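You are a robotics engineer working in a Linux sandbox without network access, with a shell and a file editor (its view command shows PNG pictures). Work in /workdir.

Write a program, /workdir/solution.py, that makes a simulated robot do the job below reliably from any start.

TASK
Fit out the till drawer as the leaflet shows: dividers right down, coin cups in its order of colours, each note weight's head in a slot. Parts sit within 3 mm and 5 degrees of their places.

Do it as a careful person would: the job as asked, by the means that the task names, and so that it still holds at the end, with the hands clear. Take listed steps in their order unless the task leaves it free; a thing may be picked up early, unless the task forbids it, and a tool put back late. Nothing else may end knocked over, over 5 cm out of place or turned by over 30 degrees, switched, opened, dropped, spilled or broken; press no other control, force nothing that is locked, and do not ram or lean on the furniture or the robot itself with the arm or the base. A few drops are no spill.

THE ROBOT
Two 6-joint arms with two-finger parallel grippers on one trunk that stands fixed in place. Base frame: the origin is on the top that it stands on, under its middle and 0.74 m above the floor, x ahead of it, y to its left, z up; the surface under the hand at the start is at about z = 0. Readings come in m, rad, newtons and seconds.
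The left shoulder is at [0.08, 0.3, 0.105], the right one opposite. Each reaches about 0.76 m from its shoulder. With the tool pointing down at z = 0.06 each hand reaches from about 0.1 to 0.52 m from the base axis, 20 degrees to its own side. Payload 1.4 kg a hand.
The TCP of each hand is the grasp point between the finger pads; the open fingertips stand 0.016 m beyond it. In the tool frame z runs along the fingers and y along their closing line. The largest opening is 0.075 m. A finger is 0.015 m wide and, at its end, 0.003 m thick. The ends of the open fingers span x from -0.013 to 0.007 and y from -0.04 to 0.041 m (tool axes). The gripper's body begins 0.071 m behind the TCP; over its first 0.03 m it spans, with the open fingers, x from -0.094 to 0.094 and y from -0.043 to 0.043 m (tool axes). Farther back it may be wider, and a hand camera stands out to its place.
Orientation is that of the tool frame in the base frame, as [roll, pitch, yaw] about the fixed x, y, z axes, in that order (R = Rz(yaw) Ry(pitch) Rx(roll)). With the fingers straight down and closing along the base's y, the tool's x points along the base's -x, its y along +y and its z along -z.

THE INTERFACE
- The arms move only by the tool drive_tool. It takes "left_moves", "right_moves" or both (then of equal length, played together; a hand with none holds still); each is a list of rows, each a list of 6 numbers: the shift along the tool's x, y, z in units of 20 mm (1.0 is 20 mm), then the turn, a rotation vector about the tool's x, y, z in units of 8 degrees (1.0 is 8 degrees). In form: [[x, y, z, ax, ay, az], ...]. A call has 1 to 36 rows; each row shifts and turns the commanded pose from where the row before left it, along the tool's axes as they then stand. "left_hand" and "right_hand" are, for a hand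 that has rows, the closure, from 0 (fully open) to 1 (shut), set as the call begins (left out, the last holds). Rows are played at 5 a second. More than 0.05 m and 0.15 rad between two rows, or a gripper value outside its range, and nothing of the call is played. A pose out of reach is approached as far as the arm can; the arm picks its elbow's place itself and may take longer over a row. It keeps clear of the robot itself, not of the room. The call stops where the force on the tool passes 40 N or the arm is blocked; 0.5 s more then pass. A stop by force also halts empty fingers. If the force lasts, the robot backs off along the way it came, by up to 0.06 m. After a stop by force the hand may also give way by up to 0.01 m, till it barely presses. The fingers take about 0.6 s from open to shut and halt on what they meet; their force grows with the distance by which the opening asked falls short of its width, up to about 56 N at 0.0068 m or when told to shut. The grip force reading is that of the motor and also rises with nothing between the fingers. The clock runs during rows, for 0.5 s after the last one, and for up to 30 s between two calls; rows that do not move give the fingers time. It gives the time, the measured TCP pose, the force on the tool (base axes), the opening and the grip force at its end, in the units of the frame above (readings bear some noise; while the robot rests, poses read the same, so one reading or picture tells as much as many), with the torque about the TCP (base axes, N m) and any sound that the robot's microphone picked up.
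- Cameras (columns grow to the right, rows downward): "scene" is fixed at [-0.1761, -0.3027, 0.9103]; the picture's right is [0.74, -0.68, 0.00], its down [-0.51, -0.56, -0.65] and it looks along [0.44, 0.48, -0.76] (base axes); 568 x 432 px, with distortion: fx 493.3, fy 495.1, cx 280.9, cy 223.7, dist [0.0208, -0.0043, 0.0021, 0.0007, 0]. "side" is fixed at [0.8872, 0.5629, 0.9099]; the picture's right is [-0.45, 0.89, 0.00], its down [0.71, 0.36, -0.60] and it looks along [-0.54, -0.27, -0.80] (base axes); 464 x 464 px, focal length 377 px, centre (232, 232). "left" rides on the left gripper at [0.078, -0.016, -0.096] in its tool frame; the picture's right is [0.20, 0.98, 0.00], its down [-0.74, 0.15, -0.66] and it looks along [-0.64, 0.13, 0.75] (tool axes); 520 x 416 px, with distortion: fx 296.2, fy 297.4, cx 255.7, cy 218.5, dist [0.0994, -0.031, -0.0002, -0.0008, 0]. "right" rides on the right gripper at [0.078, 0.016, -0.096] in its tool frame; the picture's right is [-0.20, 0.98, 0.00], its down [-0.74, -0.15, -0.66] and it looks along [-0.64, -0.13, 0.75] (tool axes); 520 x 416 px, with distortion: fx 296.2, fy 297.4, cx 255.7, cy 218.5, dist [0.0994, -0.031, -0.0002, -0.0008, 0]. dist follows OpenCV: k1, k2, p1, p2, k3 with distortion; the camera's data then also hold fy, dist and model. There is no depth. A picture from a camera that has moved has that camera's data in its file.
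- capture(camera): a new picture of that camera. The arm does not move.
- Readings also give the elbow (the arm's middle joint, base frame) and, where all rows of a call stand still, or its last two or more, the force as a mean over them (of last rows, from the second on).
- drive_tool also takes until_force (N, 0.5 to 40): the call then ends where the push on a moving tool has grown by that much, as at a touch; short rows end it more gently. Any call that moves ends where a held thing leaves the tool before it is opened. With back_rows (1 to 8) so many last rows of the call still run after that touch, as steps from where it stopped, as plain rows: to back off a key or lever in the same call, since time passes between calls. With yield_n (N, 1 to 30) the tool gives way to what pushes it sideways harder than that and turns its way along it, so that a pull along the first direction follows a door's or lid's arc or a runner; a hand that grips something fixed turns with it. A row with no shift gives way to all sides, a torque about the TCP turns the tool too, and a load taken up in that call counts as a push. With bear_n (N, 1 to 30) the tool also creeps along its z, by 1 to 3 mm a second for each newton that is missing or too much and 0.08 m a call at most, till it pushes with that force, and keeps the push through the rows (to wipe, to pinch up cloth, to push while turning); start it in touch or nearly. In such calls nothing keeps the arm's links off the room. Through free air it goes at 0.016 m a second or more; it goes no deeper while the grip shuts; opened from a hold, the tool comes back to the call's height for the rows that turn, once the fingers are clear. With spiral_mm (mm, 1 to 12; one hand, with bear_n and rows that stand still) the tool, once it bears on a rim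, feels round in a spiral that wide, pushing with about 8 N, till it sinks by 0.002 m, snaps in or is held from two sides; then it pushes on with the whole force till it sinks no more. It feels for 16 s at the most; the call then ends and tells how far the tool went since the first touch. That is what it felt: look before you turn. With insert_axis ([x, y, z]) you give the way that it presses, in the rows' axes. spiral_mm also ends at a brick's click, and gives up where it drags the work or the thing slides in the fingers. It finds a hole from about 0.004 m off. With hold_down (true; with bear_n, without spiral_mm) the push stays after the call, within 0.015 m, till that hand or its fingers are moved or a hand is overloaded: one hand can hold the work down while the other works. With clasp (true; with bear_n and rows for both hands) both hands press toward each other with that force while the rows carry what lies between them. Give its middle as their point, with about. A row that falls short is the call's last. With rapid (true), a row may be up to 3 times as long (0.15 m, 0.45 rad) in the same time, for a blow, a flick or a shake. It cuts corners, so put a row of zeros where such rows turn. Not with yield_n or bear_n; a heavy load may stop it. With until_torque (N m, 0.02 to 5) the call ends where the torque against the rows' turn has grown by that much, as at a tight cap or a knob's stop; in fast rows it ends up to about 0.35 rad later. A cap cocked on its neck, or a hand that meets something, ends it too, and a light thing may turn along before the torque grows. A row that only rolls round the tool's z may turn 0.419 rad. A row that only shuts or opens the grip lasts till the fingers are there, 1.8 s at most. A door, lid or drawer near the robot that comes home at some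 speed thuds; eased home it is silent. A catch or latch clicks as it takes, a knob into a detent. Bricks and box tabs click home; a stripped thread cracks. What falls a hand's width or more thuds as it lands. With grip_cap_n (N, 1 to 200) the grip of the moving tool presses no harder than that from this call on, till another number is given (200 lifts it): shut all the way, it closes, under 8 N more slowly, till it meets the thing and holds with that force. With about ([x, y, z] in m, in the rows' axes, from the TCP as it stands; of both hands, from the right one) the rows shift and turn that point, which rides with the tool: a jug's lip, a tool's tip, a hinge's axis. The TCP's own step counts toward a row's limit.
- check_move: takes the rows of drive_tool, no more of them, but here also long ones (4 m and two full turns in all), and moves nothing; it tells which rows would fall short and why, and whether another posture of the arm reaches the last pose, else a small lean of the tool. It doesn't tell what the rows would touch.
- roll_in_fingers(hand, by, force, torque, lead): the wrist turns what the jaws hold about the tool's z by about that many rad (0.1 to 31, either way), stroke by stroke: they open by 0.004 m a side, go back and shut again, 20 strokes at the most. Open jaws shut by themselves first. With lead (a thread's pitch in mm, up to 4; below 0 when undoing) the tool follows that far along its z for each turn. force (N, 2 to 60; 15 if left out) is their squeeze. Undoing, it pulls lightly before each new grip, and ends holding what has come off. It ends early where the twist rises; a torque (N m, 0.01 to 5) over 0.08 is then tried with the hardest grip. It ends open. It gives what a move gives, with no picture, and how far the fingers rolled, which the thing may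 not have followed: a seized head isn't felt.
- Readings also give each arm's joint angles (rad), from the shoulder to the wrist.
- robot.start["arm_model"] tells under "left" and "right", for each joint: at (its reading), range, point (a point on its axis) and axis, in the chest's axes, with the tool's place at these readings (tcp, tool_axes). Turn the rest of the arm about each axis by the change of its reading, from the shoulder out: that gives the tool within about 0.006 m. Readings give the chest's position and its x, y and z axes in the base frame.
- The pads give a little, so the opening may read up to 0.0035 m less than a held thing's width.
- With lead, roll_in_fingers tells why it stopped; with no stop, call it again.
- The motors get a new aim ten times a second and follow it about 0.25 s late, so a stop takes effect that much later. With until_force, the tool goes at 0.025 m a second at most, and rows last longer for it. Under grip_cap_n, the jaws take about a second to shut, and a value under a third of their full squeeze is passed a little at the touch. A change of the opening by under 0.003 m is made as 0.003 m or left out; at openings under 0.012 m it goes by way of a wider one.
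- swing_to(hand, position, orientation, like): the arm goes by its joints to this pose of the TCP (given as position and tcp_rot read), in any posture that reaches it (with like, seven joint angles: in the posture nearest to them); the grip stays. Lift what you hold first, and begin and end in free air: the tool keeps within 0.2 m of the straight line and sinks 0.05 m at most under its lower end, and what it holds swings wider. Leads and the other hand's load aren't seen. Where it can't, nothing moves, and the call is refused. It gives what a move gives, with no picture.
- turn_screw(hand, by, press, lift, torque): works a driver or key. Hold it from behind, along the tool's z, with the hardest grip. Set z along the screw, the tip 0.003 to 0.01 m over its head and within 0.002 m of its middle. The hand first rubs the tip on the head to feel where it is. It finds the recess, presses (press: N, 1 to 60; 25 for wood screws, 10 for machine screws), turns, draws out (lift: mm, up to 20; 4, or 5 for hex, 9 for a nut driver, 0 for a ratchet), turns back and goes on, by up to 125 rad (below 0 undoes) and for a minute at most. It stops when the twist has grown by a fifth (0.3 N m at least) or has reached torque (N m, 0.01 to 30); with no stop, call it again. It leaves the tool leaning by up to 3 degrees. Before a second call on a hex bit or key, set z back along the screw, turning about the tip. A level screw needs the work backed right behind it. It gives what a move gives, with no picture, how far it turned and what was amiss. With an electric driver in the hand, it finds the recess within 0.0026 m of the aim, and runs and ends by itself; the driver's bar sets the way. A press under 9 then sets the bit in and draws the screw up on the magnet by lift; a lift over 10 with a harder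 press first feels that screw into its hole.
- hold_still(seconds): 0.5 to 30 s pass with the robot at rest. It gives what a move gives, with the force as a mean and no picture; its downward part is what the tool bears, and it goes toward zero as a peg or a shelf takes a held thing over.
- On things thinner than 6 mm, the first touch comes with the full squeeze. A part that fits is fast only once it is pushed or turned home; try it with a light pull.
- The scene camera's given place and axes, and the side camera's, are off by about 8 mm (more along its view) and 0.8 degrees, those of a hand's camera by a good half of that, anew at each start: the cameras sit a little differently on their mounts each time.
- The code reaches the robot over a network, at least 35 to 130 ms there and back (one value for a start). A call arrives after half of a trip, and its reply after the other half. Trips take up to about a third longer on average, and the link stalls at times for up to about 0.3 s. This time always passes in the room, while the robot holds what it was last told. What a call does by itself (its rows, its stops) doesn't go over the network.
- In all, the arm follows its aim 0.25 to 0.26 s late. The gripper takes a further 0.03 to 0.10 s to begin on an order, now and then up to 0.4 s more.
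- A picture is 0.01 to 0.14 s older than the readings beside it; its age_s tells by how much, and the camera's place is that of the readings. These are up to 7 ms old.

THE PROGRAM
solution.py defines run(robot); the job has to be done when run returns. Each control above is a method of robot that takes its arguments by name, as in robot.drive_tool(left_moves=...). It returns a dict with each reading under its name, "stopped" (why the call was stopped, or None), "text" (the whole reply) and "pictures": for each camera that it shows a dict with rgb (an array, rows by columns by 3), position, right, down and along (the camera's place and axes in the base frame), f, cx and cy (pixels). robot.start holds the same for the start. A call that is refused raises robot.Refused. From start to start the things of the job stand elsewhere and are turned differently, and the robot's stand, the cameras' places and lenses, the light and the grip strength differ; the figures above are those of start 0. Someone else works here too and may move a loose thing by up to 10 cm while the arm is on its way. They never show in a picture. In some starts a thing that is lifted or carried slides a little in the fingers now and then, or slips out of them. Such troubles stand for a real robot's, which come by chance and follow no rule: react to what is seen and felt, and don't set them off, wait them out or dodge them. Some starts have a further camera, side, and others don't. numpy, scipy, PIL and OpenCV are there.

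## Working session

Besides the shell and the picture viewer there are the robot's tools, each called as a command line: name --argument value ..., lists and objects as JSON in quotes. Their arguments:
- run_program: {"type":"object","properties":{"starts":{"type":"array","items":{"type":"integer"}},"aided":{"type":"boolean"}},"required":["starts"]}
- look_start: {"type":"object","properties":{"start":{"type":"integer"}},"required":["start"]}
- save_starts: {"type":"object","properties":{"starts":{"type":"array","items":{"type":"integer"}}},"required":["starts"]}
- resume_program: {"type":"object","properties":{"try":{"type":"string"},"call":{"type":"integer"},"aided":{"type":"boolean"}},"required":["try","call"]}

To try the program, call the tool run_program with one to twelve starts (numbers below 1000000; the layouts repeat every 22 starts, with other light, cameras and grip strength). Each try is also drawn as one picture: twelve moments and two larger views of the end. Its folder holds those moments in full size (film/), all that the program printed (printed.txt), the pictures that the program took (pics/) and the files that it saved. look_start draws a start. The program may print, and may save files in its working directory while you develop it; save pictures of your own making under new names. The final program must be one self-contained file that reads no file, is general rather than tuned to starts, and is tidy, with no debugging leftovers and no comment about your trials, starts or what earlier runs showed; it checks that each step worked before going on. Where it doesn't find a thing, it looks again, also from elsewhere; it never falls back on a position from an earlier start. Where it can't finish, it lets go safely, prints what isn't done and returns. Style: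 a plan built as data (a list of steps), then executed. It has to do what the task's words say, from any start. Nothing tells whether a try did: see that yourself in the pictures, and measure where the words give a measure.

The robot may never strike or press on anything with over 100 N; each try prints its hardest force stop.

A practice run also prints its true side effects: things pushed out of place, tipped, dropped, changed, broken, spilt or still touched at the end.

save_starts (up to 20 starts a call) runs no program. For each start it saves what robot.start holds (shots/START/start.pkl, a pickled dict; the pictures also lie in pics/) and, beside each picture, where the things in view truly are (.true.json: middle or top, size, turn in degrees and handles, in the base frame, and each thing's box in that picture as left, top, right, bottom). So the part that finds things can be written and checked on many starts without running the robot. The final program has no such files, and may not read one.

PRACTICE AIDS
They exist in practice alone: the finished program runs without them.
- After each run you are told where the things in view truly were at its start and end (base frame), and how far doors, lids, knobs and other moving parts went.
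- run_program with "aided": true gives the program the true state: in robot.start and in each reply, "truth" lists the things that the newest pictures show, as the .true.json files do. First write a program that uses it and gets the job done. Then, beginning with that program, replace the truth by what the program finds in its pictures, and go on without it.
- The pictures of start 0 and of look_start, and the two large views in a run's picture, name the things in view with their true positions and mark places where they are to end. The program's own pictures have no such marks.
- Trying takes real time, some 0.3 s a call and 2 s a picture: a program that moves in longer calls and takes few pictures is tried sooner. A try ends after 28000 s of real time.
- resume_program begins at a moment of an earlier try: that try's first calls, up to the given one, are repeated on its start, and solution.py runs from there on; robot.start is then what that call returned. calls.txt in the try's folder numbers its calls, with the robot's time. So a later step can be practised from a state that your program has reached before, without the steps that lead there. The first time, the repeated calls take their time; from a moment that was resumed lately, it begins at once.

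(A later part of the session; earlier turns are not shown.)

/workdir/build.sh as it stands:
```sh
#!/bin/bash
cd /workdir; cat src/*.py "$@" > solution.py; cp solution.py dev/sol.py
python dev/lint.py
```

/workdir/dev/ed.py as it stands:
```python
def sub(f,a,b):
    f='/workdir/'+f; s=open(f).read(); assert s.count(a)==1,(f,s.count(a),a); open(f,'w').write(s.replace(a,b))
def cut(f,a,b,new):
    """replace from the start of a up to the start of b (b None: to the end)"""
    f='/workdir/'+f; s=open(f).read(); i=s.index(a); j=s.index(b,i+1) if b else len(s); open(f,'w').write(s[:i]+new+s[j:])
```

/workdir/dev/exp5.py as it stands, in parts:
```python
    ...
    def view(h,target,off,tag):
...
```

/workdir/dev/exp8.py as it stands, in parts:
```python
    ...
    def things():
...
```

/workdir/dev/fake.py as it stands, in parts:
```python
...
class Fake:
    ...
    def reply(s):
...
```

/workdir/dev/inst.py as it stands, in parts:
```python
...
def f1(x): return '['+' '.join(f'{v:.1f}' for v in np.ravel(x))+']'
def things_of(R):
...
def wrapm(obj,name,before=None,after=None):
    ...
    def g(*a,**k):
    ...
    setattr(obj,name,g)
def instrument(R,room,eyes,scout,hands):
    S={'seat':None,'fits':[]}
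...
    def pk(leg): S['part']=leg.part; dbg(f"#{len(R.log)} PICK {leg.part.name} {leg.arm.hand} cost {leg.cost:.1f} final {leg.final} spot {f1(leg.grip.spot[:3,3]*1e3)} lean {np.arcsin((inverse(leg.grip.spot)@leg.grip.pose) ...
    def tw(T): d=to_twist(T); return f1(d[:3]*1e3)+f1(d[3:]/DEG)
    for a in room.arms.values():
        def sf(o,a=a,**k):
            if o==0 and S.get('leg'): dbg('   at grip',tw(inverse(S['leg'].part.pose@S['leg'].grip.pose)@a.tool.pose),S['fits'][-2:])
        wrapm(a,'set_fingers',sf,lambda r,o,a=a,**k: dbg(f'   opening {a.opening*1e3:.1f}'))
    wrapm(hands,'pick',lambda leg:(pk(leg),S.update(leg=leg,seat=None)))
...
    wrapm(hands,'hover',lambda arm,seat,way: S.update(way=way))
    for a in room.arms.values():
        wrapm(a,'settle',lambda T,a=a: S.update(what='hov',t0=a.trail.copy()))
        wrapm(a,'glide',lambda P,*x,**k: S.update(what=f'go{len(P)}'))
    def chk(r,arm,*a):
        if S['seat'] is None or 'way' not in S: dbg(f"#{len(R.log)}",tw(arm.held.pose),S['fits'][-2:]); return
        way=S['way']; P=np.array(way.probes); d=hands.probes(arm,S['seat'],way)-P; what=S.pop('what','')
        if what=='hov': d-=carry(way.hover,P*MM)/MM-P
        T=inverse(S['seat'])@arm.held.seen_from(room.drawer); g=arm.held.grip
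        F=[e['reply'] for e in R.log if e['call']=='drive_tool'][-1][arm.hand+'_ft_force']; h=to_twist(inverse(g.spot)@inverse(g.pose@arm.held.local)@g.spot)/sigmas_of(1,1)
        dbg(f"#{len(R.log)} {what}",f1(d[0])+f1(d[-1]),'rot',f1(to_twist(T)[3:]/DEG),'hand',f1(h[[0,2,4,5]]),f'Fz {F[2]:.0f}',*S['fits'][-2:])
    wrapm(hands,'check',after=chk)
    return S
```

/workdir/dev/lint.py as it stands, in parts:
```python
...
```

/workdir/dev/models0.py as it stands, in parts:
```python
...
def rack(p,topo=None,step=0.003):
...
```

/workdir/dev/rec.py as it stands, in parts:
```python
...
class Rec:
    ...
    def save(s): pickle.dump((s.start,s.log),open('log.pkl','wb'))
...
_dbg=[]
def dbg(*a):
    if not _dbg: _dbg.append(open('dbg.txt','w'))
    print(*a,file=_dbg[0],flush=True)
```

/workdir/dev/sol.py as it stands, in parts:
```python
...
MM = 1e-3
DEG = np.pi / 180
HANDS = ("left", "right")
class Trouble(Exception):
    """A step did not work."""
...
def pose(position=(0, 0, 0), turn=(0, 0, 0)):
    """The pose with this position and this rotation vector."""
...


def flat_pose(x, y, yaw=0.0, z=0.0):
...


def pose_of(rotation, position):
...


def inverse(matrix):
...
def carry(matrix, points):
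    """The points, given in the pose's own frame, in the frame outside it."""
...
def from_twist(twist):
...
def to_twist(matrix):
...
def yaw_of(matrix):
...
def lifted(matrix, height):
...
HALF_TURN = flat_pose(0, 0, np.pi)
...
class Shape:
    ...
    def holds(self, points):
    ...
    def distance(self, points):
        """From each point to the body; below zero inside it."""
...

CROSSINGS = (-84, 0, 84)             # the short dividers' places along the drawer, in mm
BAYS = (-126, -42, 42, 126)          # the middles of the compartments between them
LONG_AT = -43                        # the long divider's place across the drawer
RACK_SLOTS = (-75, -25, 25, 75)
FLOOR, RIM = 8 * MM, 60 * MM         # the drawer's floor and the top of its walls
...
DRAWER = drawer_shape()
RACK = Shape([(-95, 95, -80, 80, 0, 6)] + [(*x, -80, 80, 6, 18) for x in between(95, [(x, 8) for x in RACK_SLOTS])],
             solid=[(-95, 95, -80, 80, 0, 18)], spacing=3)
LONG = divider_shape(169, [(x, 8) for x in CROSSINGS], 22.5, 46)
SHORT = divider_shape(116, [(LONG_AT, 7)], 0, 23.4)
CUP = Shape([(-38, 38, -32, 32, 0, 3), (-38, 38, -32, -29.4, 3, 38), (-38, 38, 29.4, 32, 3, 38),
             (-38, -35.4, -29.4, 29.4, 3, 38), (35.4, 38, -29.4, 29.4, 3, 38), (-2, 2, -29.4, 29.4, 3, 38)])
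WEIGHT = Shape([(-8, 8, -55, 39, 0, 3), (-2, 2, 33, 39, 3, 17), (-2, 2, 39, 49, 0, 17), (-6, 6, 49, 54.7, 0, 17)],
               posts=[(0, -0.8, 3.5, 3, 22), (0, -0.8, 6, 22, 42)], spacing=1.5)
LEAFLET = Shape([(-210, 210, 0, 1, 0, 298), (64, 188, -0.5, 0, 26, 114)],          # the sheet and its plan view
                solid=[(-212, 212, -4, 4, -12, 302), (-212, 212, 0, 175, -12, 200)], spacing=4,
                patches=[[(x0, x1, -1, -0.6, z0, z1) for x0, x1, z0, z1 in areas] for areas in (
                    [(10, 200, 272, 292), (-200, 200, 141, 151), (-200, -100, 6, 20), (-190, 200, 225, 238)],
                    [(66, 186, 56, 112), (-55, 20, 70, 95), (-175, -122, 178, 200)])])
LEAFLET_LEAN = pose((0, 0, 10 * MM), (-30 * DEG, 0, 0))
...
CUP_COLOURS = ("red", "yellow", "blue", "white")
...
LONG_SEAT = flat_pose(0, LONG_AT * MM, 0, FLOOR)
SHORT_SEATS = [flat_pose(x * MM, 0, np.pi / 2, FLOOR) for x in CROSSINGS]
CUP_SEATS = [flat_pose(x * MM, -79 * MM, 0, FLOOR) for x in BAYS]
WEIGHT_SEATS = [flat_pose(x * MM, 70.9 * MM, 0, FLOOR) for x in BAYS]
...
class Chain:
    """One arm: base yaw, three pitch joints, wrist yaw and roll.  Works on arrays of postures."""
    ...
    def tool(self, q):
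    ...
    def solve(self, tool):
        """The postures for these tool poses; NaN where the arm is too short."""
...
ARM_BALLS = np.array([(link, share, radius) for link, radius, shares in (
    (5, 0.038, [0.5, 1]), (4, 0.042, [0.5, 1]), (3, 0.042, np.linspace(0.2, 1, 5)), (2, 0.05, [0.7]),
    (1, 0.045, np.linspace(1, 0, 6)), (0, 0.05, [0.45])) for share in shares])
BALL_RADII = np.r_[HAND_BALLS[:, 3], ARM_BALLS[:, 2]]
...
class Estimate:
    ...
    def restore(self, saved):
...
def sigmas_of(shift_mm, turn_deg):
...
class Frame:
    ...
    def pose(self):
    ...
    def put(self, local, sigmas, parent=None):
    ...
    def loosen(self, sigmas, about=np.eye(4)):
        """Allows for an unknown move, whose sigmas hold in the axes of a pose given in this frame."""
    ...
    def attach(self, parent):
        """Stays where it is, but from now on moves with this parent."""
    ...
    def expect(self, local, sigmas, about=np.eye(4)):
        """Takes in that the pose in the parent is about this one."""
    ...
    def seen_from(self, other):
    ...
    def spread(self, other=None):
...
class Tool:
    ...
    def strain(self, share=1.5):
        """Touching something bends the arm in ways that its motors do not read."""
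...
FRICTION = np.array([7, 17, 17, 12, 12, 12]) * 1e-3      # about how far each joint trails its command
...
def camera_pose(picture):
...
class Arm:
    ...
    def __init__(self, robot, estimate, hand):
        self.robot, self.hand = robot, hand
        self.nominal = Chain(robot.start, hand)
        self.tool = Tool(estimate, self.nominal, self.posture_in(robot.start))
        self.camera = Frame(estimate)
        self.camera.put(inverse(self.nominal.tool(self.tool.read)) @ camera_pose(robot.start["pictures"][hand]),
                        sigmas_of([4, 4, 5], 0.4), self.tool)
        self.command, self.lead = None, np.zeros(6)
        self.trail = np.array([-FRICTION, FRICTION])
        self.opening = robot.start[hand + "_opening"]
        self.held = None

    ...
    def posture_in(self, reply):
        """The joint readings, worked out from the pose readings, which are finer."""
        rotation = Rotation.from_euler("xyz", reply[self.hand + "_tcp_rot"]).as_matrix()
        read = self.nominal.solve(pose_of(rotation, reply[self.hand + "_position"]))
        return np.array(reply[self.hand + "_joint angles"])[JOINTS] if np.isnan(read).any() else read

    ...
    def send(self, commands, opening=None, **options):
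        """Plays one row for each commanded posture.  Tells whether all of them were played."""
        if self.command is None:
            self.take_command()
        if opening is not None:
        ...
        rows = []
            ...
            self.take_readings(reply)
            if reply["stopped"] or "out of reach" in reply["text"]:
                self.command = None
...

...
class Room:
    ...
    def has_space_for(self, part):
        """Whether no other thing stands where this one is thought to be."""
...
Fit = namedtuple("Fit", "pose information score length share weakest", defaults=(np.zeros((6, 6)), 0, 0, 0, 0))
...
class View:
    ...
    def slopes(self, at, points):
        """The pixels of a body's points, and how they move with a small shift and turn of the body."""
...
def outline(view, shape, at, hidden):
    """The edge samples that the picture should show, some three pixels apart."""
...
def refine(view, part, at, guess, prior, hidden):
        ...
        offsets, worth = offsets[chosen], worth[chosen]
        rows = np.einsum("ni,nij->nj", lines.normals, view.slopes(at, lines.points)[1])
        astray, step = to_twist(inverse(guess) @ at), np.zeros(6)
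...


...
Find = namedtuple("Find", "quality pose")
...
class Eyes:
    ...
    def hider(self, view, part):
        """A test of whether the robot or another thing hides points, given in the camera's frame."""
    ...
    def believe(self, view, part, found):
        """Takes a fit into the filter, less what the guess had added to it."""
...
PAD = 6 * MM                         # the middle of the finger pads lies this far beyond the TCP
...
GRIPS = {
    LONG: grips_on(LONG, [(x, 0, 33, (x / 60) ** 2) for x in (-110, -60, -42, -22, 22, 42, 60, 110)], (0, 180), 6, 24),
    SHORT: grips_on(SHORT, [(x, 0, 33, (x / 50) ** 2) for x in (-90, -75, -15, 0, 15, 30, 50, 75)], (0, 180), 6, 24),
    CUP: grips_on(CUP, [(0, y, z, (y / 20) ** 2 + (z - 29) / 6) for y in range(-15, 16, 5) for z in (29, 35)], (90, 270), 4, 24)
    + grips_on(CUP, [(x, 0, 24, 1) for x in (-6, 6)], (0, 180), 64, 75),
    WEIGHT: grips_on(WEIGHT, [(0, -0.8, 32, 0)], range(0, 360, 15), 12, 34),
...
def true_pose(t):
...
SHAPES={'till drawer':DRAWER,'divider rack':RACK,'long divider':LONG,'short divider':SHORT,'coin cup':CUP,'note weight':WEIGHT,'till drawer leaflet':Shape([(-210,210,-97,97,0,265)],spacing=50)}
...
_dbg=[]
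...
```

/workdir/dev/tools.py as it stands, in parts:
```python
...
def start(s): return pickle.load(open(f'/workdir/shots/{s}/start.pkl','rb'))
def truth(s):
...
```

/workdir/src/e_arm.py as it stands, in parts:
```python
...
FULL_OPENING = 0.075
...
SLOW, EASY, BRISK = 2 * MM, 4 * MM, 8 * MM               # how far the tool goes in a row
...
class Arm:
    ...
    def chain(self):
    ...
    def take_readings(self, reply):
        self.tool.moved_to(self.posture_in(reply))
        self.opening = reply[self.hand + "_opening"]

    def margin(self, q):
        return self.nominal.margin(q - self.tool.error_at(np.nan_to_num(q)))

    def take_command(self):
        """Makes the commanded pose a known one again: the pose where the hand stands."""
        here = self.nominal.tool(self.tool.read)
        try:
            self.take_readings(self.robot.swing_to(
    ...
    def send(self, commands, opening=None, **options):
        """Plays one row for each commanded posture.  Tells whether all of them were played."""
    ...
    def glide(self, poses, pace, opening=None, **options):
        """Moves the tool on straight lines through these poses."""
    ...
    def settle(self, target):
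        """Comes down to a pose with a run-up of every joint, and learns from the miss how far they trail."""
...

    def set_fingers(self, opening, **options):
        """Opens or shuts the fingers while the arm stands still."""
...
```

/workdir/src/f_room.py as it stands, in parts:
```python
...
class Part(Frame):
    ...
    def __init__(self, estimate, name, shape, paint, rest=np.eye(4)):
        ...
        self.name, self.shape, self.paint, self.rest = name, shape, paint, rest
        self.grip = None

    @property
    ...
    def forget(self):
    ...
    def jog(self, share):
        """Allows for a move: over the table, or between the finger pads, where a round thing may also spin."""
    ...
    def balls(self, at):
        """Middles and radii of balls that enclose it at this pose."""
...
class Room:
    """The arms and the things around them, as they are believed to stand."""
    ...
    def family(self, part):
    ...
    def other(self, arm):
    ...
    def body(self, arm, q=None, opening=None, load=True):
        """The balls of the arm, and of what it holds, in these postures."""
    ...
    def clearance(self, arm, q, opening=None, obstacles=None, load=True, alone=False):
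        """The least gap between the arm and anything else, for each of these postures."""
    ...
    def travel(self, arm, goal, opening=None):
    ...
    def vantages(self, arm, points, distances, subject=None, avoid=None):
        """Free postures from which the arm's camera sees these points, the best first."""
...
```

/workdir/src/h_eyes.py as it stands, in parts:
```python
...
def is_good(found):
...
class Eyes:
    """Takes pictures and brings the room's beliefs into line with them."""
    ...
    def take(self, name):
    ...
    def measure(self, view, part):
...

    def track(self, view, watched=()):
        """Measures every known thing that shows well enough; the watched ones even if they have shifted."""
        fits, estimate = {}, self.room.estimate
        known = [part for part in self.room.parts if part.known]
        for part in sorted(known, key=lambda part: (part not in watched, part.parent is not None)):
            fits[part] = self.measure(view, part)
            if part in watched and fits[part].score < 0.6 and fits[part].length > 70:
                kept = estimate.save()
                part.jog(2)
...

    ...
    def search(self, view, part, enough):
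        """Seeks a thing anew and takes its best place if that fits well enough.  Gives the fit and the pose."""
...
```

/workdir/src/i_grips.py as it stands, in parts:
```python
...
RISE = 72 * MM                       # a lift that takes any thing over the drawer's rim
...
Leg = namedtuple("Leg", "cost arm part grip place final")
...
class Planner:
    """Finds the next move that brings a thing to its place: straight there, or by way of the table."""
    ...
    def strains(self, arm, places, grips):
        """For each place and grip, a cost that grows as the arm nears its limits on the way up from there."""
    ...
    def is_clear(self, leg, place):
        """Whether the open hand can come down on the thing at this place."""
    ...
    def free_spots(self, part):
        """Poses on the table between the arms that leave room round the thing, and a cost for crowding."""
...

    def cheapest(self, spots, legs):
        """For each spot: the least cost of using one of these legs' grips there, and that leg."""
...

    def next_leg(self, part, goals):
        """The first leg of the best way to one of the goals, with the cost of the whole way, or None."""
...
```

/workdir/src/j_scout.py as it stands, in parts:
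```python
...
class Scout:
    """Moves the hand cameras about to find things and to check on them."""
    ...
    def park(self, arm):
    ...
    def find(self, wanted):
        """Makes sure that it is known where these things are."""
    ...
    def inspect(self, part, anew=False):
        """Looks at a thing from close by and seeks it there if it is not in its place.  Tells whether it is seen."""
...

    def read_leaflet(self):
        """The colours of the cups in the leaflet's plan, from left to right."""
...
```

```bash
cd /workdir && cat > src/k_hands.py <<'EOF'


# ---------------------------------------------------------------- the ways into the seats

# A way has points of the thing to watch, the pose where it hovers, how far the points may be off there, and stages.
# A stage has a path, which should bring the points below a height and within a leeway, in so many tries.
# All is against the seat, in millimetres and degrees.  The soft arm lags far behind a thing that it drags,
# so a path that ends at a stop leads well beyond it.
Way = namedtuple("Way", "probes hover leeway stages")
Stage = namedtuple("Stage", "path pace below tries leeway", defaults=(1, np.inf))
OVER = (RIM - FLOOR) / MM


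def spot(x=0.0, y=0.0, z=0.0, about_x=0.0, about_y=0.0):
    return pose(np.multiply((x, y, z), MM), np.multiply((about_x, about_y, 0), DEG))


def divider_way(half, side, last_stages):
    """Leaning, the divider dips one lower edge into its grooves, is drawn against their walls and set upright."""
    lean = -10 * side
    enter = [spot(0, -4 * side, OVER - 4, lean), spot(0, 10 * side, OVER - 4, lean),
             spot(0, 3 * side, OVER - 6), spot(0, 0, OVER - 11)]
    return Way([(half, 0, 0), (-half, 0, 0)], spot(0, -4 * side, OVER + 6, lean), (0.9, 2.2, 3),
               [Stage(enter, EASY, OVER - 5), *last_stages])


def long_way(side):
    """The long divider ends well centred, for its notches must meet the short ones."""
    return divider_way(169, side, [Stage([spot(z=3)], EASY, 8, 6, (0.7, np.inf))])


def short_way(side):
    """Half way down, the short divider is drawn to and fro till its notch takes the long one."""
    return divider_way(116, side, [Stage([spot(z=26)], EASY, 32),
                                   Stage([spot(x * side, 0, 17) for x in (0, 10, -10, 0)], SLOW, 21, 4),
                                   Stage([spot(z=0)], EASY, 6, 2)])


def cup_way(side):
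    """Tipped, the cup dips one corner into its pocket, is drawn into the pocket's corner and set level."""
    tip = (3.5, 3 * side)
    enter = [spot(-3 * side, 3.5, 44, *tip), spot(8 * side, -8, 44, *tip), spot(3 * side, -3, 40), spot(z=34)]
    return Way(CUP.corners[::2] / MM, spot(-3 * side, 3.5, OVER + 7, *tip), (2, 2, 3),
               [Stage(enter, EASY, 42), Stage([spot(z=1)], EASY, 6, 2)])


WEIGHT_WAY = Way([(0, 52, 0), (0, -10, 0)], spot(z=OVER + 5), (0.9, 0.9, 3),
                 [Stage([spot(z=OVER - 10)], EASY, OVER - 5), Stage([spot(z=2)], EASY, 6, 5, (1.3, 1.3))])
WAYS = {LONG: [long_way(1), long_way(-1)], SHORT: [short_way(1), short_way(-1)],
        CUP: [cup_way(1), cup_way(-1)], WEIGHT: [WEIGHT_WAY]}


# ---------------------------------------------------------------- taking, fitting in and letting go

class Hands:
    """Works with one hand while the other one's camera watches."""

    def __init__(self, room, eyes, scout):
        self.room, self.eyes, self.scout = room, eyes, scout

    def look(self, arms, watched):
        """Measures these things with these hands' cameras.  Gives those that were seen."""
        return {part for arm in arms for part, found in self.eyes.track(self.eyes.take(arm.hand), watched).items()
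                if is_good(found)}

    def pick(self, leg):
        arm, part, grip = leg.arm, leg.part, leg.grip
        self.scout.park(self.room.other(arm))
        self.room.travel(arm, arm.chain.solve(lifted(part.pose @ grip.pose, RISE)), grip.opening)
        planned = part.pose
        for turn in range(4):
            if not self.look([arm], [part]) or np.abs(to_twist(inverse(planned) @ part.pose) / sigmas_of(15, 10)).max() > 1:
                part.doubted = True
                raise Trouble(f"the {part.name} is not where it was")
            above = lifted(part.pose @ grip.pose, 32 * MM)
            if turn > 0 and np.linalg.norm((above - arm.tool.pose)[:2, 3]) < 2 * MM:
                break
            arm.settle(above)
        arm.glide([lifted(arm.tool.pose, (part.pose @ grip.pose - arm.tool.pose)[2, 3])], EASY)
        arm.set_fingers(0)
        if abs(arm.opening + 1 * MM - grip.width) > 2.5 * MM:
            part.doubted = True
            self.withdraw(arm, grip.opening)
            raise Trouble(f"the fingers did not get the {part.name}")
        spin = 30 if len(part.shape.posts) else 0.3
        part.attach(arm.tool)
        part.loosen(sigmas_of([1, 6, 1], [4, 1, 5]), grip.spot)
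        part.expect(inverse(grip.pose), sigmas_of([50, 0.2, 50], [0.3, 30, spin]), grip.spot)
        arm.held, part.grip = part, grip
        arm.glide([lifted(arm.tool.pose, height) for height in (20 * MM, RISE)], BRISK)

    def withdraw(self, arm, opening):
        arm.relax()
        arm.set_fingers(opening)
        arm.rise(RISE - 10 * MM)

    def let_go(self, arm, parent, floor):
        """Opens the fingers and rises.  The thing is then taken to stand on this floor of the parent."""
        part, grip = arm.held, arm.held.grip
        part.attach(parent)
        part.loosen(sigmas_of([1, 1, 5], [3, 3, 1]))
        part.expect(flat_pose(*part.local[:2, 3], yaw_of(part.local), floor), sigmas_of([50, 50, 1], [1, 1, 30]))
        arm.held = part.grip = None
        self.withdraw(arm, min(grip.width + 14 * MM, FULL_OPENING))
        part.doubted = part not in self.look([self.room.other(arm), arm], [self.room.drawer, part])

    def tool_for(self, arm, place):
        return place @ inverse(arm.held.local)

    def bring(self, arm, place):
        """Carries the held thing over a place, and brings the other hand's camera to see it there."""
        watcher, part = self.room.other(arm), arm.held
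        self.room.travel(arm, arm.chain.solve(self.tool_for(arm, lifted(place, RISE + 5 * MM))))
        down = arm.chain.solve(self.tool_for(arm, place))
        avoid = [np.concatenate(both) for both in zip(self.room.body(arm), self.room.body(arm, down))]
        points = carry(lifted(place, OVER * MM), part.balls(np.eye(4))[0])
        for posture in self.room.vantages(watcher, points, (0.2, 0.55), None, avoid)[::10]:
            try:
                self.room.travel(watcher, posture)
                break
            except Trouble:
                continue

    def check(self, arm, share=0.15):
        """Measures the drawer and the held thing, which may have slid by this share of a large slide."""
        arm.held.jog(share)
        arm.tool.strain()
        self.room.drawer.jog(0.15)
        return self.look([self.room.other(arm), arm], [self.room.drawer, arm.held])

    def misses(self, arm, seat, way, wanted=np.eye(4)):
        """How far the held thing's points are from where they would be at the wanted pose, in millimetres."""
        place = inverse(seat) @ arm.held.seen_from(self.room.drawer)
        return carry(place - wanted, np.multiply(way.probes, MM)) / MM

    def ease(self, arm, seat, way):
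        """How far the arm stays from its limits on this way; below zero if the hand would touch something."""
        places = np.array([lifted(way.hover, 18 * MM), way.hover, *way.stages[0].path, spot(z=20), spot()])
        postures = arm.chain.solve(self.tool_for(arm, self.room.drawer.pose @ seat @ places))
        margin = arm.margin(postures).min()
        if margin > 0 and self.room.clearance(arm, postures[-2:], load=False, alone=True).min() < 0:
            return -1
        return margin

    def hover(self, arm, seat, way):
        for _ in range(5):
            arm.settle(self.tool_for(arm, self.room.drawer.pose @ seat @ way.hover))
            self.check(arm)
            if (np.abs(self.misses(arm, seat, way, way.hover)) < way.leeway).all():
                return

    def go_through(self, arm, seat, way):
        """Plays the stages, the first one from where the thing hovers.  Tells whether all of them worked."""
        for stage in way.stages:
            for _ in range(stage.tries):
                origin = arm.held.pose @ inverse(way.hover) if stage is way.stages[0] else self.room.drawer.pose @ seat
                arm.glide(self.tool_for(arm, origin @ stage.path), stage.pace)
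                self.check(arm)
                misses = self.misses(arm, seat, way)
                worked = misses[:, 2].max() < stage.below
                if worked and (np.abs(misses[:, :2]) < stage.leeway).all() or np.ptp(misses[:, 2]) > 12:
                    break
            if not worked:
                return False
        return True

    def insert(self, arm, seat):
        part, drawer = arm.held, self.room.drawer
        for _ in range(3):
            planned = drawer.pose
            self.bring(arm, planned @ seat)
            if drawer not in self.check(arm, 1):
                self.scout.locate(drawer)
            elif np.abs(to_twist(inverse(planned) @ drawer.pose) / sigmas_of(15, 5)).max() < 1:
                break
        else:
            raise Trouble("the drawer is not seen")
        for turn in range(6):
            ways = [way for way in WAYS[part.shape] if self.ease(arm, seat, way) > 0.01]
            if not ways:
                raise Trouble(f"the {part.name} cannot be fitted with this grip")
            way = sorted(ways, key=lambda way: -self.ease(arm, seat, way))[turn % len(ways)]
            self.hover(arm, seat, way)
            if self.go_through(arm, seat, way):
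                return self.let_go(arm, drawer, FLOOR)
            arm.rise((OVER + 12 - self.misses(arm, seat, way)[:, 2].min()) * MM)
            self.check(arm)
        raise Trouble(f"the {part.name} did not go in")

    def set_down(self, arm, place):
        self.bring(arm, place)
        self.check(arm, 1)
        for height in (10 * MM, 5 * MM):
            arm.settle(self.tool_for(arm, lifted(place, height)))
            self.check(arm)
        arm.glide([lifted(arm.tool.pose, -2 * MM - arm.held.pose[2, 3])], SLOW)
        self.check(arm)
        self.let_go(arm, None, 0)
EOF
cat > src/l_job.py <<'EOF'


# ---------------------------------------------------------------- the job

Step = namedtuple("Step", "title places")            # places: for each thing of the step, the seats that it may take


def make_plan(room, colours):
    """The leaflet's steps, in its order."""
    return [Step("the long divider", {room.dividers[0]: [LONG_SEAT]}),
            Step("the short dividers", {divider: SHORT_SEATS for divider in room.dividers[1:]}),
            Step("the coin cups", {room.cups[colour]: [seat] for colour, seat in zip(colours, CUP_SEATS)}),
            Step("the note weights", {weight: WEIGHT_SEATS for weight in room.weights})]


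def ways_round(part, seat):
    """The poses in which a thing fills its seat: some are the same from both ends."""
    return [seat, seat @ HALF_TURN] if part.shape in (LONG, CUP) else [seat]


class Fitter:
    """Carries out the steps, checks each one and recovers from what goes wrong."""

    def __init__(self, robot):
        self.room = Room(robot)
        self.eyes = Eyes(robot, self.room)
        self.scout = Scout(self.room, self.eyes)
        self.hands = Hands(self.room, self.eyes, self.scout)
        self.planner = Planner(self.room)

    def sits_in(self, part, seat):
        if not part.known or part.parent is not self.room.drawer:
            return False
        tolerance = sigmas_of([1.3 if part.shape is LONG else 2.6, 2.6, 3.5], 4)
        return any((np.abs(to_twist(inverse(place) @ part.local)) < tolerance).all() for place in ways_round(part, seat))

    def open_places(self, step):
        """The things of the step that are not yet in place, each with the seats that are still free."""
        return {part: [seat for seat in seats if not any(self.sits_in(other, seat) for other in step.places)]
                for part, seats in step.places.items() if not any(self.sits_in(part, seat) for seat in seats)}

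    def advance(self, places):
        """Makes the easiest move that brings one of these things nearer to its seat."""
        drawer = self.room.drawer
        legs = [self.planner.next_leg(part, [drawer.pose @ place for seat in seats for place in ways_round(part, seat)])
                for part, seats in places.items()]
        if not any(legs):
            for part in places:
                part.doubted = True
            raise Trouble("no hand can make the next move")
        leg = min(filter(None, legs), key=lambda leg: leg.cost)
        if not leg.part.inspected:
            return self.scout.locate(leg.part)
        seat = inverse(drawer.pose) @ leg.place
        self.hands.pick(leg)
        if leg.final:
            self.hands.insert(leg.arm, seat)
        else:
            self.hands.set_down(leg.arm, leg.place)

    def put_away(self):
        """Sets down on the table whatever a hand still holds."""
        for arm in self.room.arms.values():
            if arm.held is not None:
                self.scout.park(self.room.other(arm))
                self.hands.set_down(arm, self.planner.resting_place(arm))

    def carry_out(self, step):
        for _ in range(6 + 6 * len(step.places)):
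            try:
                self.put_away()
                for part in self.room.parts:
                    if part.doubted:
                        self.scout.locate(part)
                if not self.open_places(step):
                    return
                self.advance(self.open_places(step))
            except Trouble as trouble:
                print(f"{step.title}: {trouble}; trying again")
        raise Trouble("too many tries failed")

    def finish(self):
        for arm in self.room.arms.values():
            self.scout.park(arm)


def run(robot):
    fitter = Fitter(robot)
    left = ["all of it"]
    try:
        fitter.scout.find(fitter.room.parts)
        plan = make_plan(fitter.room, fitter.scout.read_leaflet())
        for part in (fitter.room.drawer, fitter.room.rack):
            fitter.scout.locate(part)
        for index, step in enumerate(plan):
            left = [step.title for step in plan[index:]]
            fitter.carry_out(step)
        print("The drawer is fitted out.")
    except Trouble as trouble:
        print(f"Not done: {', '.join(left)} ({trouble}).")
    fitter.finish()
EOF
python - <<'EOF'
import sys; sys.path.insert(0,'dev')
from ed import *
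sub('src/f_room.py','        self.grip = None\n','        self.grip, self.inspected, self.doubted = None, False, False\n')
cut('src/h_eyes.py','    def track(self, view, watched=()):','                kept = estimate.save()','''    def track(self, view, watched=()):
        """Measures the watched things, even if they have shifted, or else all known things.  Gives the fits."""
        fits, estimate = {}, self.room.estimate
        known = [part for part in watched or self.room.parts if part.known]
        for part in sorted(known, key=lambda part: part.parent is not None):
            fits[part] = self.measure(view, part)
            if watched and fits[part].score < 0.6 and fits[part].length > 70:
''')
sub('src/j_scout.py','''    def read_leaflet(self):''','''    def locate(self, part):
        """Makes sure of where a thing is: by a close look or, failing that, by a new search."""
        if not (part.known and self.inspect(part)):
            part.forget()
            self.find([part])
            self.inspect(part)
        for member in self.room.family(part):
            member.inspected, member.doubted = True, False

    def read_leaflet(self):''')
sub('src/i_grips.py','''    def cheapest(''','''    def resting_place(self, arm):
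        """A free spot where the arm can set down what it holds."""
        part = arm.held
        leg = Leg(0, arm, part, part.grip._replace(pose=inverse(part.local)), None, False)
        spots, crowding = self.free_spots(part)
        costs = self.strains(arm, spots, [leg.grip])[:, 0] + crowding
        for i in np.argsort(costs)[:300]:
            if costs[i] < np.inf and self.is_clear(leg, spots[i]):
                return spots[i]
        raise Trouble(f"no place to set down the {part.name}")

    def cheapest(''')
f='src/e_arm.py'
sub(f,'''    def set_fingers''','''    def rise(self, height):
        """Goes straight up by this much, or as far as the arm can."""
        steps = np.array([lifted(self.tool.pose, share * height) for share in np.linspace(0.1, 1, 10)])
        steps = steps[np.cumprod(self.margin(self.chain.solve(steps)) > -0.02).astype(bool)]
        return len(steps) > 0 and self.glide(steps[-1:], BRISK)

    def relax(self):
        """Commands the pose where the hand stands, so that it does not spring aside on letting go."""
        self.lead = np.zeros(6)
        self.send([self.tool.read + self.trail.mean(0)] * 2)

    def set_fingers''')
sub(f,'''        self.opening = reply[self.hand + "_opening"]

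''','''        self.opening = reply[self.hand + "_opening"]
        part = self.held
        if part is not None and self.opening < part.grip.width / 2 - MM:
            part.attach(None)
            self.held = self.command = part.grip = None
            part.doubted = True
            raise Trouble(f"the {part.name} slipped out of the {self.hand} hand")

''')
cut('dev/inst.py','def instrument(',None,'''def instrument(R,F):
    room,eyes,scout,hands=F.room,F.eyes,F.scout,F.hands; t0=time.time()
    S={'seat':None,'fits':[]}
    wrapm(eyes,'track',after=lambda r,v,*a: S['fits'].append(' '.join(f"{p.name[0]}{f.score*100:.0f}" for p,f in r.items() if p is room.drawer or p is S.get('part'))))
    def pk(leg): S['part']=leg.part; dbg(f"#{len(R.log)} PICK {leg.part.name} {leg.arm.hand} cost {leg.cost:.1f} final {leg.final} spot {f1(leg.grip.spot[:3,3]*1e3)} lean {np.arcsin((inverse(leg.grip.spot)@leg.grip.pose)[2,0])/DEG:.0f} t={time.time()-t0:.0f}")
    def tw(T): d=to_twist(T); return f1(d[:3]*1e3)+f1(d[3:]/DEG)
    for a in room.arms.values():
        def sf(o,a=a,**k):
            if o==0 and S.get('leg'): S['at']=tw(inverse(S['leg'].part.pose@S['leg'].grip.pose)@a.tool.pose)
        wrapm(a,'set_fingers',sf,lambda r,o,a=a,**k: o==0 and dbg('   at grip',S['at'],*S['fits'][-2:],f'opening {a.opening*1e3:.1f}'))
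        wrapm(a,'settle',lambda T,a=a: S.update(what='hov'))
        wrapm(a,'glide',lambda P,*x,**k: S.update(what=f'go{len(P)}'))
        wrapm(a,'rise',after=lambda *x: S.update(what='up'))
        wrapm(a,'send',after=lambda r,*x,**k: r or dbg(f"#{len(R.log)} STOP",R.log[-1]['reply']['stopped'],R.log[-1]['reply']['text'][:160].replace('\\n',' ')))
    wrapm(hands,'pick',lambda leg:(pk(leg),S.update(leg=leg,seat=None)))
    wrapm(hands,'insert',lambda arm,seat:(S.update(seat=seat),S.pop('way',0)))
    wrapm(hands,'set_down',lambda arm,place:(S.update(seat=None),dbg('   set down at',tw(place))))
    wrapm(hands,'hover',lambda arm,seat,way: S.update(way=way))
    wrapm(scout,'locate',lambda p: dbg(f"#{len(R.log)} locate",p.name,end=' '),lambda r,p: dbg(f"-> #{len(R.log)}",tw(p.pose) if p.known else None))
    wrapm(hands,'let_go',after=lambda r,arm,parent,fl: dbg(f"#{len(R.log)} LEFT",tw(S['part'].local if S['seat'] is None else inverse(S['seat'])@S['part'].local),*S['fits'][-2:]))
    def chk(r,arm,*a):
        if S['seat'] is None or 'way' not in S: dbg(f"#{len(R.log)}",tw(arm.held.pose),*S['fits'][-2:]); return
        way=S['way']; what=S.pop('what',''); d=hands.misses(arm,S['seat'],way,way.hover if what=='hov' else np.eye(4))
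        T=inverse(S['seat'])@arm.held.seen_from(room.drawer); g=arm.held.grip
        Fo=[e['reply'] for e in R.log if e['call']=='drive_tool'][-1][arm.hand+'_ft_force']; h=to_twist(inverse(g.spot)@inverse(g.pose@arm.held.local)@g.spot)/sigmas_of(1,1)
        dbg(f"#{len(R.log)} {what}",f1(d[0])+f1(d[-1]),f'r{to_twist(T)[3]/DEG:.0f} h'+','.join(f'{v:.0f}' for v in h[[0,2,4,5]]),f'F{Fo[2]:.0f}',*S['fits'][-2:])
    wrapm(hands,'check',after=chk)
    return S
_run=run; _Fitter=Fitter; _print=print
def run(robot):
    global Fitter,print
    R=Rec(robot)
    def Fitter(r): F=_Fitter(r); instrument(R,F); return F
    def print(*a,**k):
        if 'file' not in k: dbg(f"#{len(R.log)} >>",*a)
        _print(*a,**k)
    try: _run(R)
    finally: R.start['all']=things_of(R); R.save()
''')
EOF
./build.sh dev/rec.py dev/inst.py
```

```text
(no output)
```

run_program --starts '[0]' --aided true

```text
start 0: the program crashed; ended at 84 s after 38 calls; force stops 0; side effects: none; picture: runs/020_start0/film.png
truly, at the start (base frame, m): till drawer middle [0.343, 0.311, 0.033], turned -95.0 degrees; long divider middle [0.321, 0.736, 0.029], turned 9.0 degrees; short divider middle [0.329, 0.687, 0.029], turned 9.0 degrees; short divider middle [0.336, 0.637, 0.029], turned 9.0 degrees; short divider middle [0.344, 0.588, 0.029], turned 9.0 degrees; coin cup middle [0.337, -0.126, 0.019], turned 120.0 degrees; coin cup middle [0.177, -0.001, 0.019], turned -17.0 degrees; coin cup middle [0.186, -0.118, 0.019], turned -144.0 degrees; coin cup middle [0.311, 0.048, 0.019], turned 8.0 degrees; note weight middle [0.556, 0.067, 0.021], turned -103.0 degrees; note weight middle [0.462, 0.019, 0.021], turned -89.0 degrees; note weight middle [0.551, -0.062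, 0.021], turned 110.0 degrees; note weight middle [0.498, -0.171, 0.021], turned -53.0 degrees; till drawer leaflet middle [0.685, 0.342, 0.133], turned -90.0 degrees; divider rack middle [0.332, 0.662, 0.009], turned -81.0 degrees
truly, at the end (base frame, m): till drawer middle [0.343, 0.311, 0.033], turned -95.0 degrees; long divider middle [0.321, 0.736, 0.029], turned 9.0 degrees; short divider middle [0.329, 0.687, 0.029], turned 9.0 degrees; short divider middle [0.336, 0.637, 0.029], turned 9.0 degrees; short divider middle [0.344, 0.588, 0.029], turned 9.0 degrees; coin cup middle [0.337, -0.126, 0.019], turned 120.0 degrees; coin cup middle [0.177, -0.001, 0.019], turned -17.0 degrees; coin cup middle [0.186, -0.118, 0.019], turned -144.0 degrees; coin cup middle [0.311, 0.048, 0.019], turned 8.0 degrees; note weight middle [0.556, 0.067, 0.021], turned -103.0 degrees; note weight middle [0.462, 0.019, 0.021], turned -89.0 degrees; note weight middle [0.551, -0.062, 0.021], turned 110.0 degrees; note weight middle [0.498, -0.171, 0.021], turned -53.0 degrees; till drawer leaflet middle [0.685, 0.342, 0.133], turned -90.0 degrees
Traceback (most recent call last):
  File "solution.py", line 1958, in run
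    try: _run(R)
         ~~~~^^^
  File "solution.py", line 1860, in run
    fitter.scout.locate(part)
    ~~~~~~~~~~~~~~~~~~~^^^^^^
  File "solution.py", line 1917, in g
    if before: before(*a,**k)
               ~~~~~~^^^^^^^^
  File "solution.py", line 1940, in <lambda>
    wrapm(scout,'locate',lambda p: dbg(f"#{len(R.log)} locate",p.name,end=' '),lambda r,p: dbg(f"-> #{len(R.log)}",tw(p.pose) if p.known else None))
                                   ~~~^^^^^^^^^^^^^^^^^^^^^^^^^^^^^^^^^^^^^^^^
TypeError: dbg() got an unexpected keyword argument 'end'
```

```bash
cd /workdir && cat dev/fake.py dev/lays.py | cut -c1-220; sed -i 's/^def dbg(\*a):/def dbg(*a,**k):/; s/print(\*a,file=_dbg\[0\],flush=True)/print(*a,file=_dbg[0],flush=True,**k)/' dev/rec.py; ./build.sh dev/rec.py dev/inst.py
```

```text
from tools import *
from sol import *
class Fake:
    """kinematic stand-in for the robot"""
    class Refused(Exception): pass
    def __init__(s,n):
        s.start=start(n); s.t=0; s.calls=0
        s.T={h:pose_of(Rotation.from_euler('xyz',s.start[h+'_tcp_rot']).as_matrix(),s.start[h+'_position']) for h in HANDS}; s.o={h:0.075 for h in HANDS}
    def reply(s):
        r={'stopped':None,'text':'','time':s.t}; s.calls+=1
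        for h in HANDS:
            r[h+'_tcp_rot']=Rotation.from_matrix(s.T[h][:3,:3]).as_euler('xyz'); r[h+'_position']=s.T[h][:3,3]; r[h+'_opening']=s.o[h]
        return r
    def swing_to(s,hand,position,orientation,like): s.T[hand]=pose_of(Rotation.from_euler('xyz',orientation).as_matrix(),position); return s.reply()
    def drive_tool(s,**k):
        for h in HANDS:
            for r in k.get(h+'_moves',[]): s.T[h]=s.T[h]@from_twist(np.array(r)*sigmas_of(20,8)); s.t+=0.2
            if h+'_hand' in k: s.o[h]=0.075*(1-k[h+'_hand'])
        return s.reply()
from tools import *
from sol import *
from fake import Fake
exec(open('/workdir/dev/rec.py').read())
def things(n):
    T={}
    for s in (n,n+22):
        if s<40:
            for t in truth(s): T[(t['name'],*np.round(t['centre'],2))]=t
    return list(T.values())
if __name__=='__main__':
  for n in range(22):
    T=things(n); by={}
    for t in T: by.setdefault(t['name'],[]).append(t)
    print(n,{k[:12]:len(v) for k,v in by.items()},[(t['centre'][:2],t['yaw']) for t in by['till drawer']+by['divider rack']+by.get('till drawer leaflet',[])])
```

```bash
cd /workdir && cat > dev/sim.py <<'EOF'
"""offline logic test with stubbed vision: sim.py LAYOUT... ; env FAULT=drop:N | move:N"""
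import sys,os,traceback; sys.path.insert(0,'/workdir/dev')
from tools import *
import sol; from sol import *
os.makedirs('/tmp/sim',exist_ok=True)
def things(n):
    T={}
    for s in (n,n+22):
        if s<40:
            for t in truth(s): T[(t['name'],*np.round(t['centre'],2))]=t
    return list(T.values())
class Obj:
    def __init__(s,shape,paint,T): s.shape,s.paint,s.T,s.by=shape,paint,T,None
class World:
    class Refused(Exception): pass
    def __init__(s,n,fault):
        s.start=start(n); s.t=0; s.calls=0; s.ch={h:Chain(s.start,h) for h in HANDS}; s.o={h:.075 for h in HANDS}; s.fault=fault; s.picks=0; s.hit=0
        s.cmd={h:pose_of(Rotation.from_euler('xyz',s.start[h+'_tcp_rot']).as_matrix(),s.start[h+'_position']) for h in HANDS}
        s.q={h:s.ch[h].solve(s.cmd[h]) for h in HANDS}; s.X={h:inverse(s.cmd[h])@camera_pose(s.start['pictures'][h]) for h in HANDS}
        s.objs=[]; cols=list(CUP_COLOURS)
        for t in things(n):
            T=true_pose(t); nm=t['name']
            if 'leaflet' in nm: s.objs.append(Obj(LEAFLET,None,T@flat_pose(0,-0.097)@LEAFLET_LEAN))
            elif 'divider' not in nm or 'rack' in nm: s.objs.append(Obj(SHAPES[nm],cols.pop() if 'cup' in nm else None,T))
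        s.rack=[o for o in s.objs if o.shape is RACK][0]; s.drawer=[o for o in s.objs if o.shape is DRAWER][0]
        s.objs+=[Obj(SHORT if i else LONG,None,s.rack.T@flat_pose(x*MM,0,np.pi/2,6*MM)) for i,x in enumerate(RACK_SLOTS)]
    def tool(s,h): return s.ch[h].tool(s.q[h])
    def reply(s,stop=None,text=''):
        r={'stopped':stop,'text':text,'time':s.t,'pictures':{}}; s.calls+=1
        for h in HANDS:
            T=s.tool(h); r.update({h+'_tcp_rot':Rotation.from_matrix(T[:3,:3]).as_euler('xyz'),h+'_position':T[:3,3],h+'_opening':s.o[h],h+'_ft_force':[0,0,0],h+'_joint angles':np.insert(s.q[h],2,0)})
        return r
    def capture(s,camera): s.calls+=1; return {'pictures':{camera:{**s.start['pictures'][camera],'rgb':np.zeros((2,2,3),np.uint8),'name':camera}}}
    def camera(s,name): return s.tool(name)@s.X[name] if name in HANDS else camera_pose(s.start['pictures'][name])
    def swing_to(s,hand,position,orientation,like): s.cmd[hand]=pose_of(Rotation.from_euler('xyz',orientation).as_matrix(),position); return s.reply()
    def land(s,o,shift=0):
        L=inverse(s.drawer.T)@o.T; o.T=flat_pose(*o.T[:2,3]+shift,yaw_of(o.T),FLOOR if abs(L[0,3])<.17 and abs(L[1,3])<.12 else 0); o.by=None
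    def drive_tool(s,**k):
        for h in HANDS:
            if h+'_hand' in k:
                want=0.075*(1-k[h+'_hand']); held=[o for o in s.objs if o.by==h]
                if held and want>s.o[h]: s.land(held[0]); held=[]
                if not held:
                    s.o[h]=want; pad=carry(s.tool(h),[0,0,PAD])
                    for o in s.objs:
                        if want==0 and o.shape in GRIPS:
                            g=min(GRIPS[o.shape],key=lambda g:np.linalg.norm(to_twist(inverse(o.T@g.pose)@s.tool(h))/sigmas_of(1,1)))
                            if np.linalg.norm((o.T@g.pose-s.tool(h))[:3,3])<.006: o.by=h; o.L=inverse(s.tool(h))@o.T; s.o[h]=g.width-MM; s.picks+=1; o.rows=0
            for r in k.get(h+'_moves',[]):
                assert np.linalg.norm(r[:3])*.02<=.05 and np.linalg.norm(r[3:])*8*DEG<=.15
                s.cmd[h]=s.cmd[h]@from_twist(np.array(r)*sigmas_of(20,8)); s.t+=0.2; q=s.ch[h].solve(s.cmd[h])
                if np.isnan(q).any() or (q<s.ch[h].limits[:,0]).any() or (q>s.ch[h].limits[:,1]).any(): return s.reply(None,'out of reach')
                s.q[h]=np.clip(s.q[h],q-FRICTION,q+FRICTION); B=s.ch[h].balls(s.q[h],s.o[h])[:-2]
                for o in s.objs:
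                    if o.by==h:
                        o.T=s.tool(h)@o.L; o.rows+=1
                        if s.fault==f'drop:{s.picks}' and o.rows==6: s.land(o,0.012); s.o[h]=0; return s.reply('the thing left')
                    elif o.by is None:
                        d=(o.shape.distance(carry(inverse(o.T),B))-BALL_RADII[:-2])
                        if d[-len(ARM_BALLS):].min()<-.003 or d.min()<-.008: s.hit+=1; dbg(f'   HIT {h} {d.min()*1e3:.0f} ball {d.argmin()} r={o.shape.radius:.2f}')
        s.t+=.5; return s.reply()
class V(View):
    def __init__(s,pic,camera):
        s.camera=camera; s.name=pic['name']; s.size=np.array(W.start['pictures'][s.name]['rgb'].shape[1::-1]); s.focal=np.array([pic['f']]*2); s.centre=np.array([pic['cx'],pic['cy']]); s.lens=np.zeros(5)
sol.Eyes.develop=lambda s,name,pic:V(pic,s.cameras[name])
def cands(part): return [o for o in W.objs if o.shape is part.shape and o.paint in (None,part.paint)]
def measure(s,view,part):
    g=part.seen_from(view.camera); C=inverse(W.camera(view.name)); S=part.spread(view.camera)+np.diag(sigmas_of(1,.5)**2)
    L=outline(view,part.shape,g,s.hider(view,part))
    if len(L.points)<8: return Fit(g)
    for o in cands(part):
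        d=to_twist(inverse(g)@C@o.T)
        if d@np.linalg.solve(S,d)<40:
            rows=np.einsum('ni,nij->nj',L.normals,view.slopes(g,L.points)[1]); I=rows.T@rows*3
            return Fit(g@from_twist(np.linalg.solve(I+np.linalg.inv(part.spread(view.camera)+1e-12*np.eye(6)),I@d)),I,.7,3*len(L.points),L.share,.6)
    return Fit(g,np.zeros((6,6)),.2,3*len(L.points),L.share,.1)
def search(s,view,part,enough,*a):
    kept=s.room.estimate.save(); part.forget(); blank=s.room.estimate.save()
    for o in cands(part):
        s.room.estimate.restore(blank); part.put(o.T,sigmas_of([3,3,.3],[.1,.1,2]))
        if o.by is None and s.room.has_space_for(part):
            f=measure(s,view,part)
            if f.share>.6 and f.length>100: s.believe(view,part,f); return Find(.8,part.pose)
    s.room.estimate.restore(kept); return Find(0,None)
sol.Eyes.measure=measure; sol.Eyes.search=search; sol.Eyes.is_turned_round=lambda *a:False; sol.Scout.read_leaflet=lambda s:list(CUP_COLOURS)
tv=sol.Hands.pick
def pick(s,leg):
    if W.fault==f'move:{W.picks+1}':
        W.fault=''; o=min(cands(leg.part),key=lambda o:np.linalg.norm(o.T-leg.part.pose)); D=flat_pose(-.04,.05)
        for p in ([o] if o.shape in (CUP,WEIGHT) else [p for p in W.objs if p.shape in (RACK,LONG,SHORT) and np.linalg.norm((p.T-W.rack.T)[:3,3])<.1]): p.T=D@p.T
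    return tv(s,leg)
sol.Hands.pick=pick
for n in map(int,sys.argv[1:]):
    W=World(n,os.environ.get('FAULT','')); t=time.time(); os.makedirs(f'/tmp/sim/{n}',exist_ok=True); os.chdir(f'/tmp/sim/{n}'); sol._dbg.clear(); sol.Rec.save=lambda s:None
    if len(W.objs)<15: print(n,'incomplete truth'); continue
    try: sol.run(W)
    except Exception: print(''.join(traceback.format_exc().splitlines(True)[-7:]))
    print(n,f'picks {W.picks} hits {W.hit} calls {W.calls} sim {W.t:.0f}s real {time.time()-t:.0f}s',flush=True)
EOF
export OMP_NUM_THREADS=1 OPENBLAS_NUM_THREADS=1; timeout 550 python dev/sim.py 0 2>&1 | tail -20; tail -12 /tmp/sim/0/dbg.txt
```

```text
The drawer is fitted out.
0 picks 15 hits 0 calls 478 sim 960s real 106s
#436 [235.0 -50.0 10.0][-0.0 0.0 180.0] d70 n70 d70 n70
#439 [235.0 -49.9 5.1][0.0 0.0 -180.0] d70 n70 d70 n70
#442 [235.0 -49.9 -2.0][0.0 0.0 -180.0] d70 n70 d70 n70
#447 LEFT [235.0 -49.9 -0.0][-0.0 0.0 180.0] d70 n70 d70 n70
#447 PICK note weight left cost 0.9 final True spot [0.0 -0.8 32.0] lean -16 t=103
   at grip [0.0 -0.0 -0.0][0.0 0.0 0.0] n70 n70 opening 11.0
#461 [437.6 429.2 85.0][0.0 0.0 -95.0] d70 n70 d70 n70
#464 hov [-0.0 0.0 0.0][-0.0 0.0 0.0] r0 h-0,-0,0,-0 F0 d70 n70 d70 n70
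#467 go1 [-0.0 0.1 42.0][-0.0 0.1 42.0] r0 h-0,-0,0,-0 F0 d70 n70 d70 n70
#470 go1 [0.0 -0.0 2.0][0.0 -0.0 2.0] r-0 h-0,-0,0,-0 F0 d70 n70 d70 n70
#475 LEFT [0.0 -0.0 0.0][0.0 -0.0 -0.0] d70 n70 d70 n70
#475 >> The drawer is fitted out.
```

run_program --starts '[0]' --aided true

```text
start 0: the program ran to its end; ended at 368 s after 176 calls; force stops 0; side effects: till long is still touched; picture: runs/021_start0/film.png
truly, at the start (base frame, m): till drawer middle [0.343, 0.311, 0.033], turned -95.0 degrees; long divider middle [0.321, 0.736, 0.029], turned 9.0 degrees; short divider middle [0.329, 0.687, 0.029], turned 9.0 degrees; short divider middle [0.336, 0.637, 0.029], turned 9.0 degrees; short divider middle [0.344, 0.588, 0.029], turned 9.0 degrees; coin cup middle [0.337, -0.126, 0.019], turned 120.0 degrees; coin cup middle [0.177, -0.001, 0.019], turned -17.0 degrees; coin cup middle [0.186, -0.118, 0.019], turned -144.0 degrees; coin cup middle [0.311, 0.048, 0.019], turned 8.0 degrees; note weight middle [0.556, 0.067, 0.021], turned -103.0 degrees; note weight middle [0.462, 0.019, 0.021], turned -89.0 degrees; note weight middle [0.551, -0.062, 0.021], turned 110.0 degrees; note weight middle [0.498, -0.171, 0.021], turned -53.0 degrees; till drawer leaflet middle [0.685, 0.342, 0.133], turned -90.0 degrees; divider rack middle [0.332, 0.662, 0.009], turned -81.0 degrees
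truly, at the end (base frame, m): till drawer middle [0.345, 0.313, 0.033], turned -96.0 degrees; long divider middle [0.298, 0.438, 0.284], turned 145.0 degrees; short divider middle [0.329, 0.687, 0.029], turned 9.0 degrees; short divider middle [0.336, 0.637, 0.029], turned 9.0 degrees; short divider middle [0.344, 0.588, 0.029], turned 9.0 degrees; coin cup middle [0.337, -0.126, 0.019], turned 120.0 degrees; coin cup middle [0.177, -0.001, 0.019], turned -17.0 degrees; coin cup middle [0.186, -0.118, 0.019], turned -144.0 degrees; coin cup middle [0.311, 0.048, 0.019], turned 8.0 degrees; note weight middle [0.556, 0.067, 0.021], turned -103.0 degrees; note weight middle [0.462, 0.019, 0.021], turned -89.0 degrees; note weight middle [0.551, -0.062, 0.021], turned 110.0 degrees; note weight middle [0.498, -0.171, 0.021], turned -53.0 degrees; divider rack middle [0.332, 0.662, 0.009], turned -81.0 degrees
the long divider: the long divider did not go in; trying again
the long divider: no place to set down the long divider; trying again
the long divider: no place to set down the long divider; trying again
the long divider: no place to set down the long divider; trying again
the long divider: no place to set down the long divider; trying again
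the long divider: no place to set down the long divider; trying again
the long divider: no place to set down the long divider; trying again
the long divider: no place to set down the long divider; trying again
the long divider: no place to set down the long divider; trying again
the long divider: no place to set down the long divider; trying again
the long divider: no place to set down the long divider; trying again
Not done: the long divider, the short dividers, the coin cups, the note weights (too many tries failed).
```

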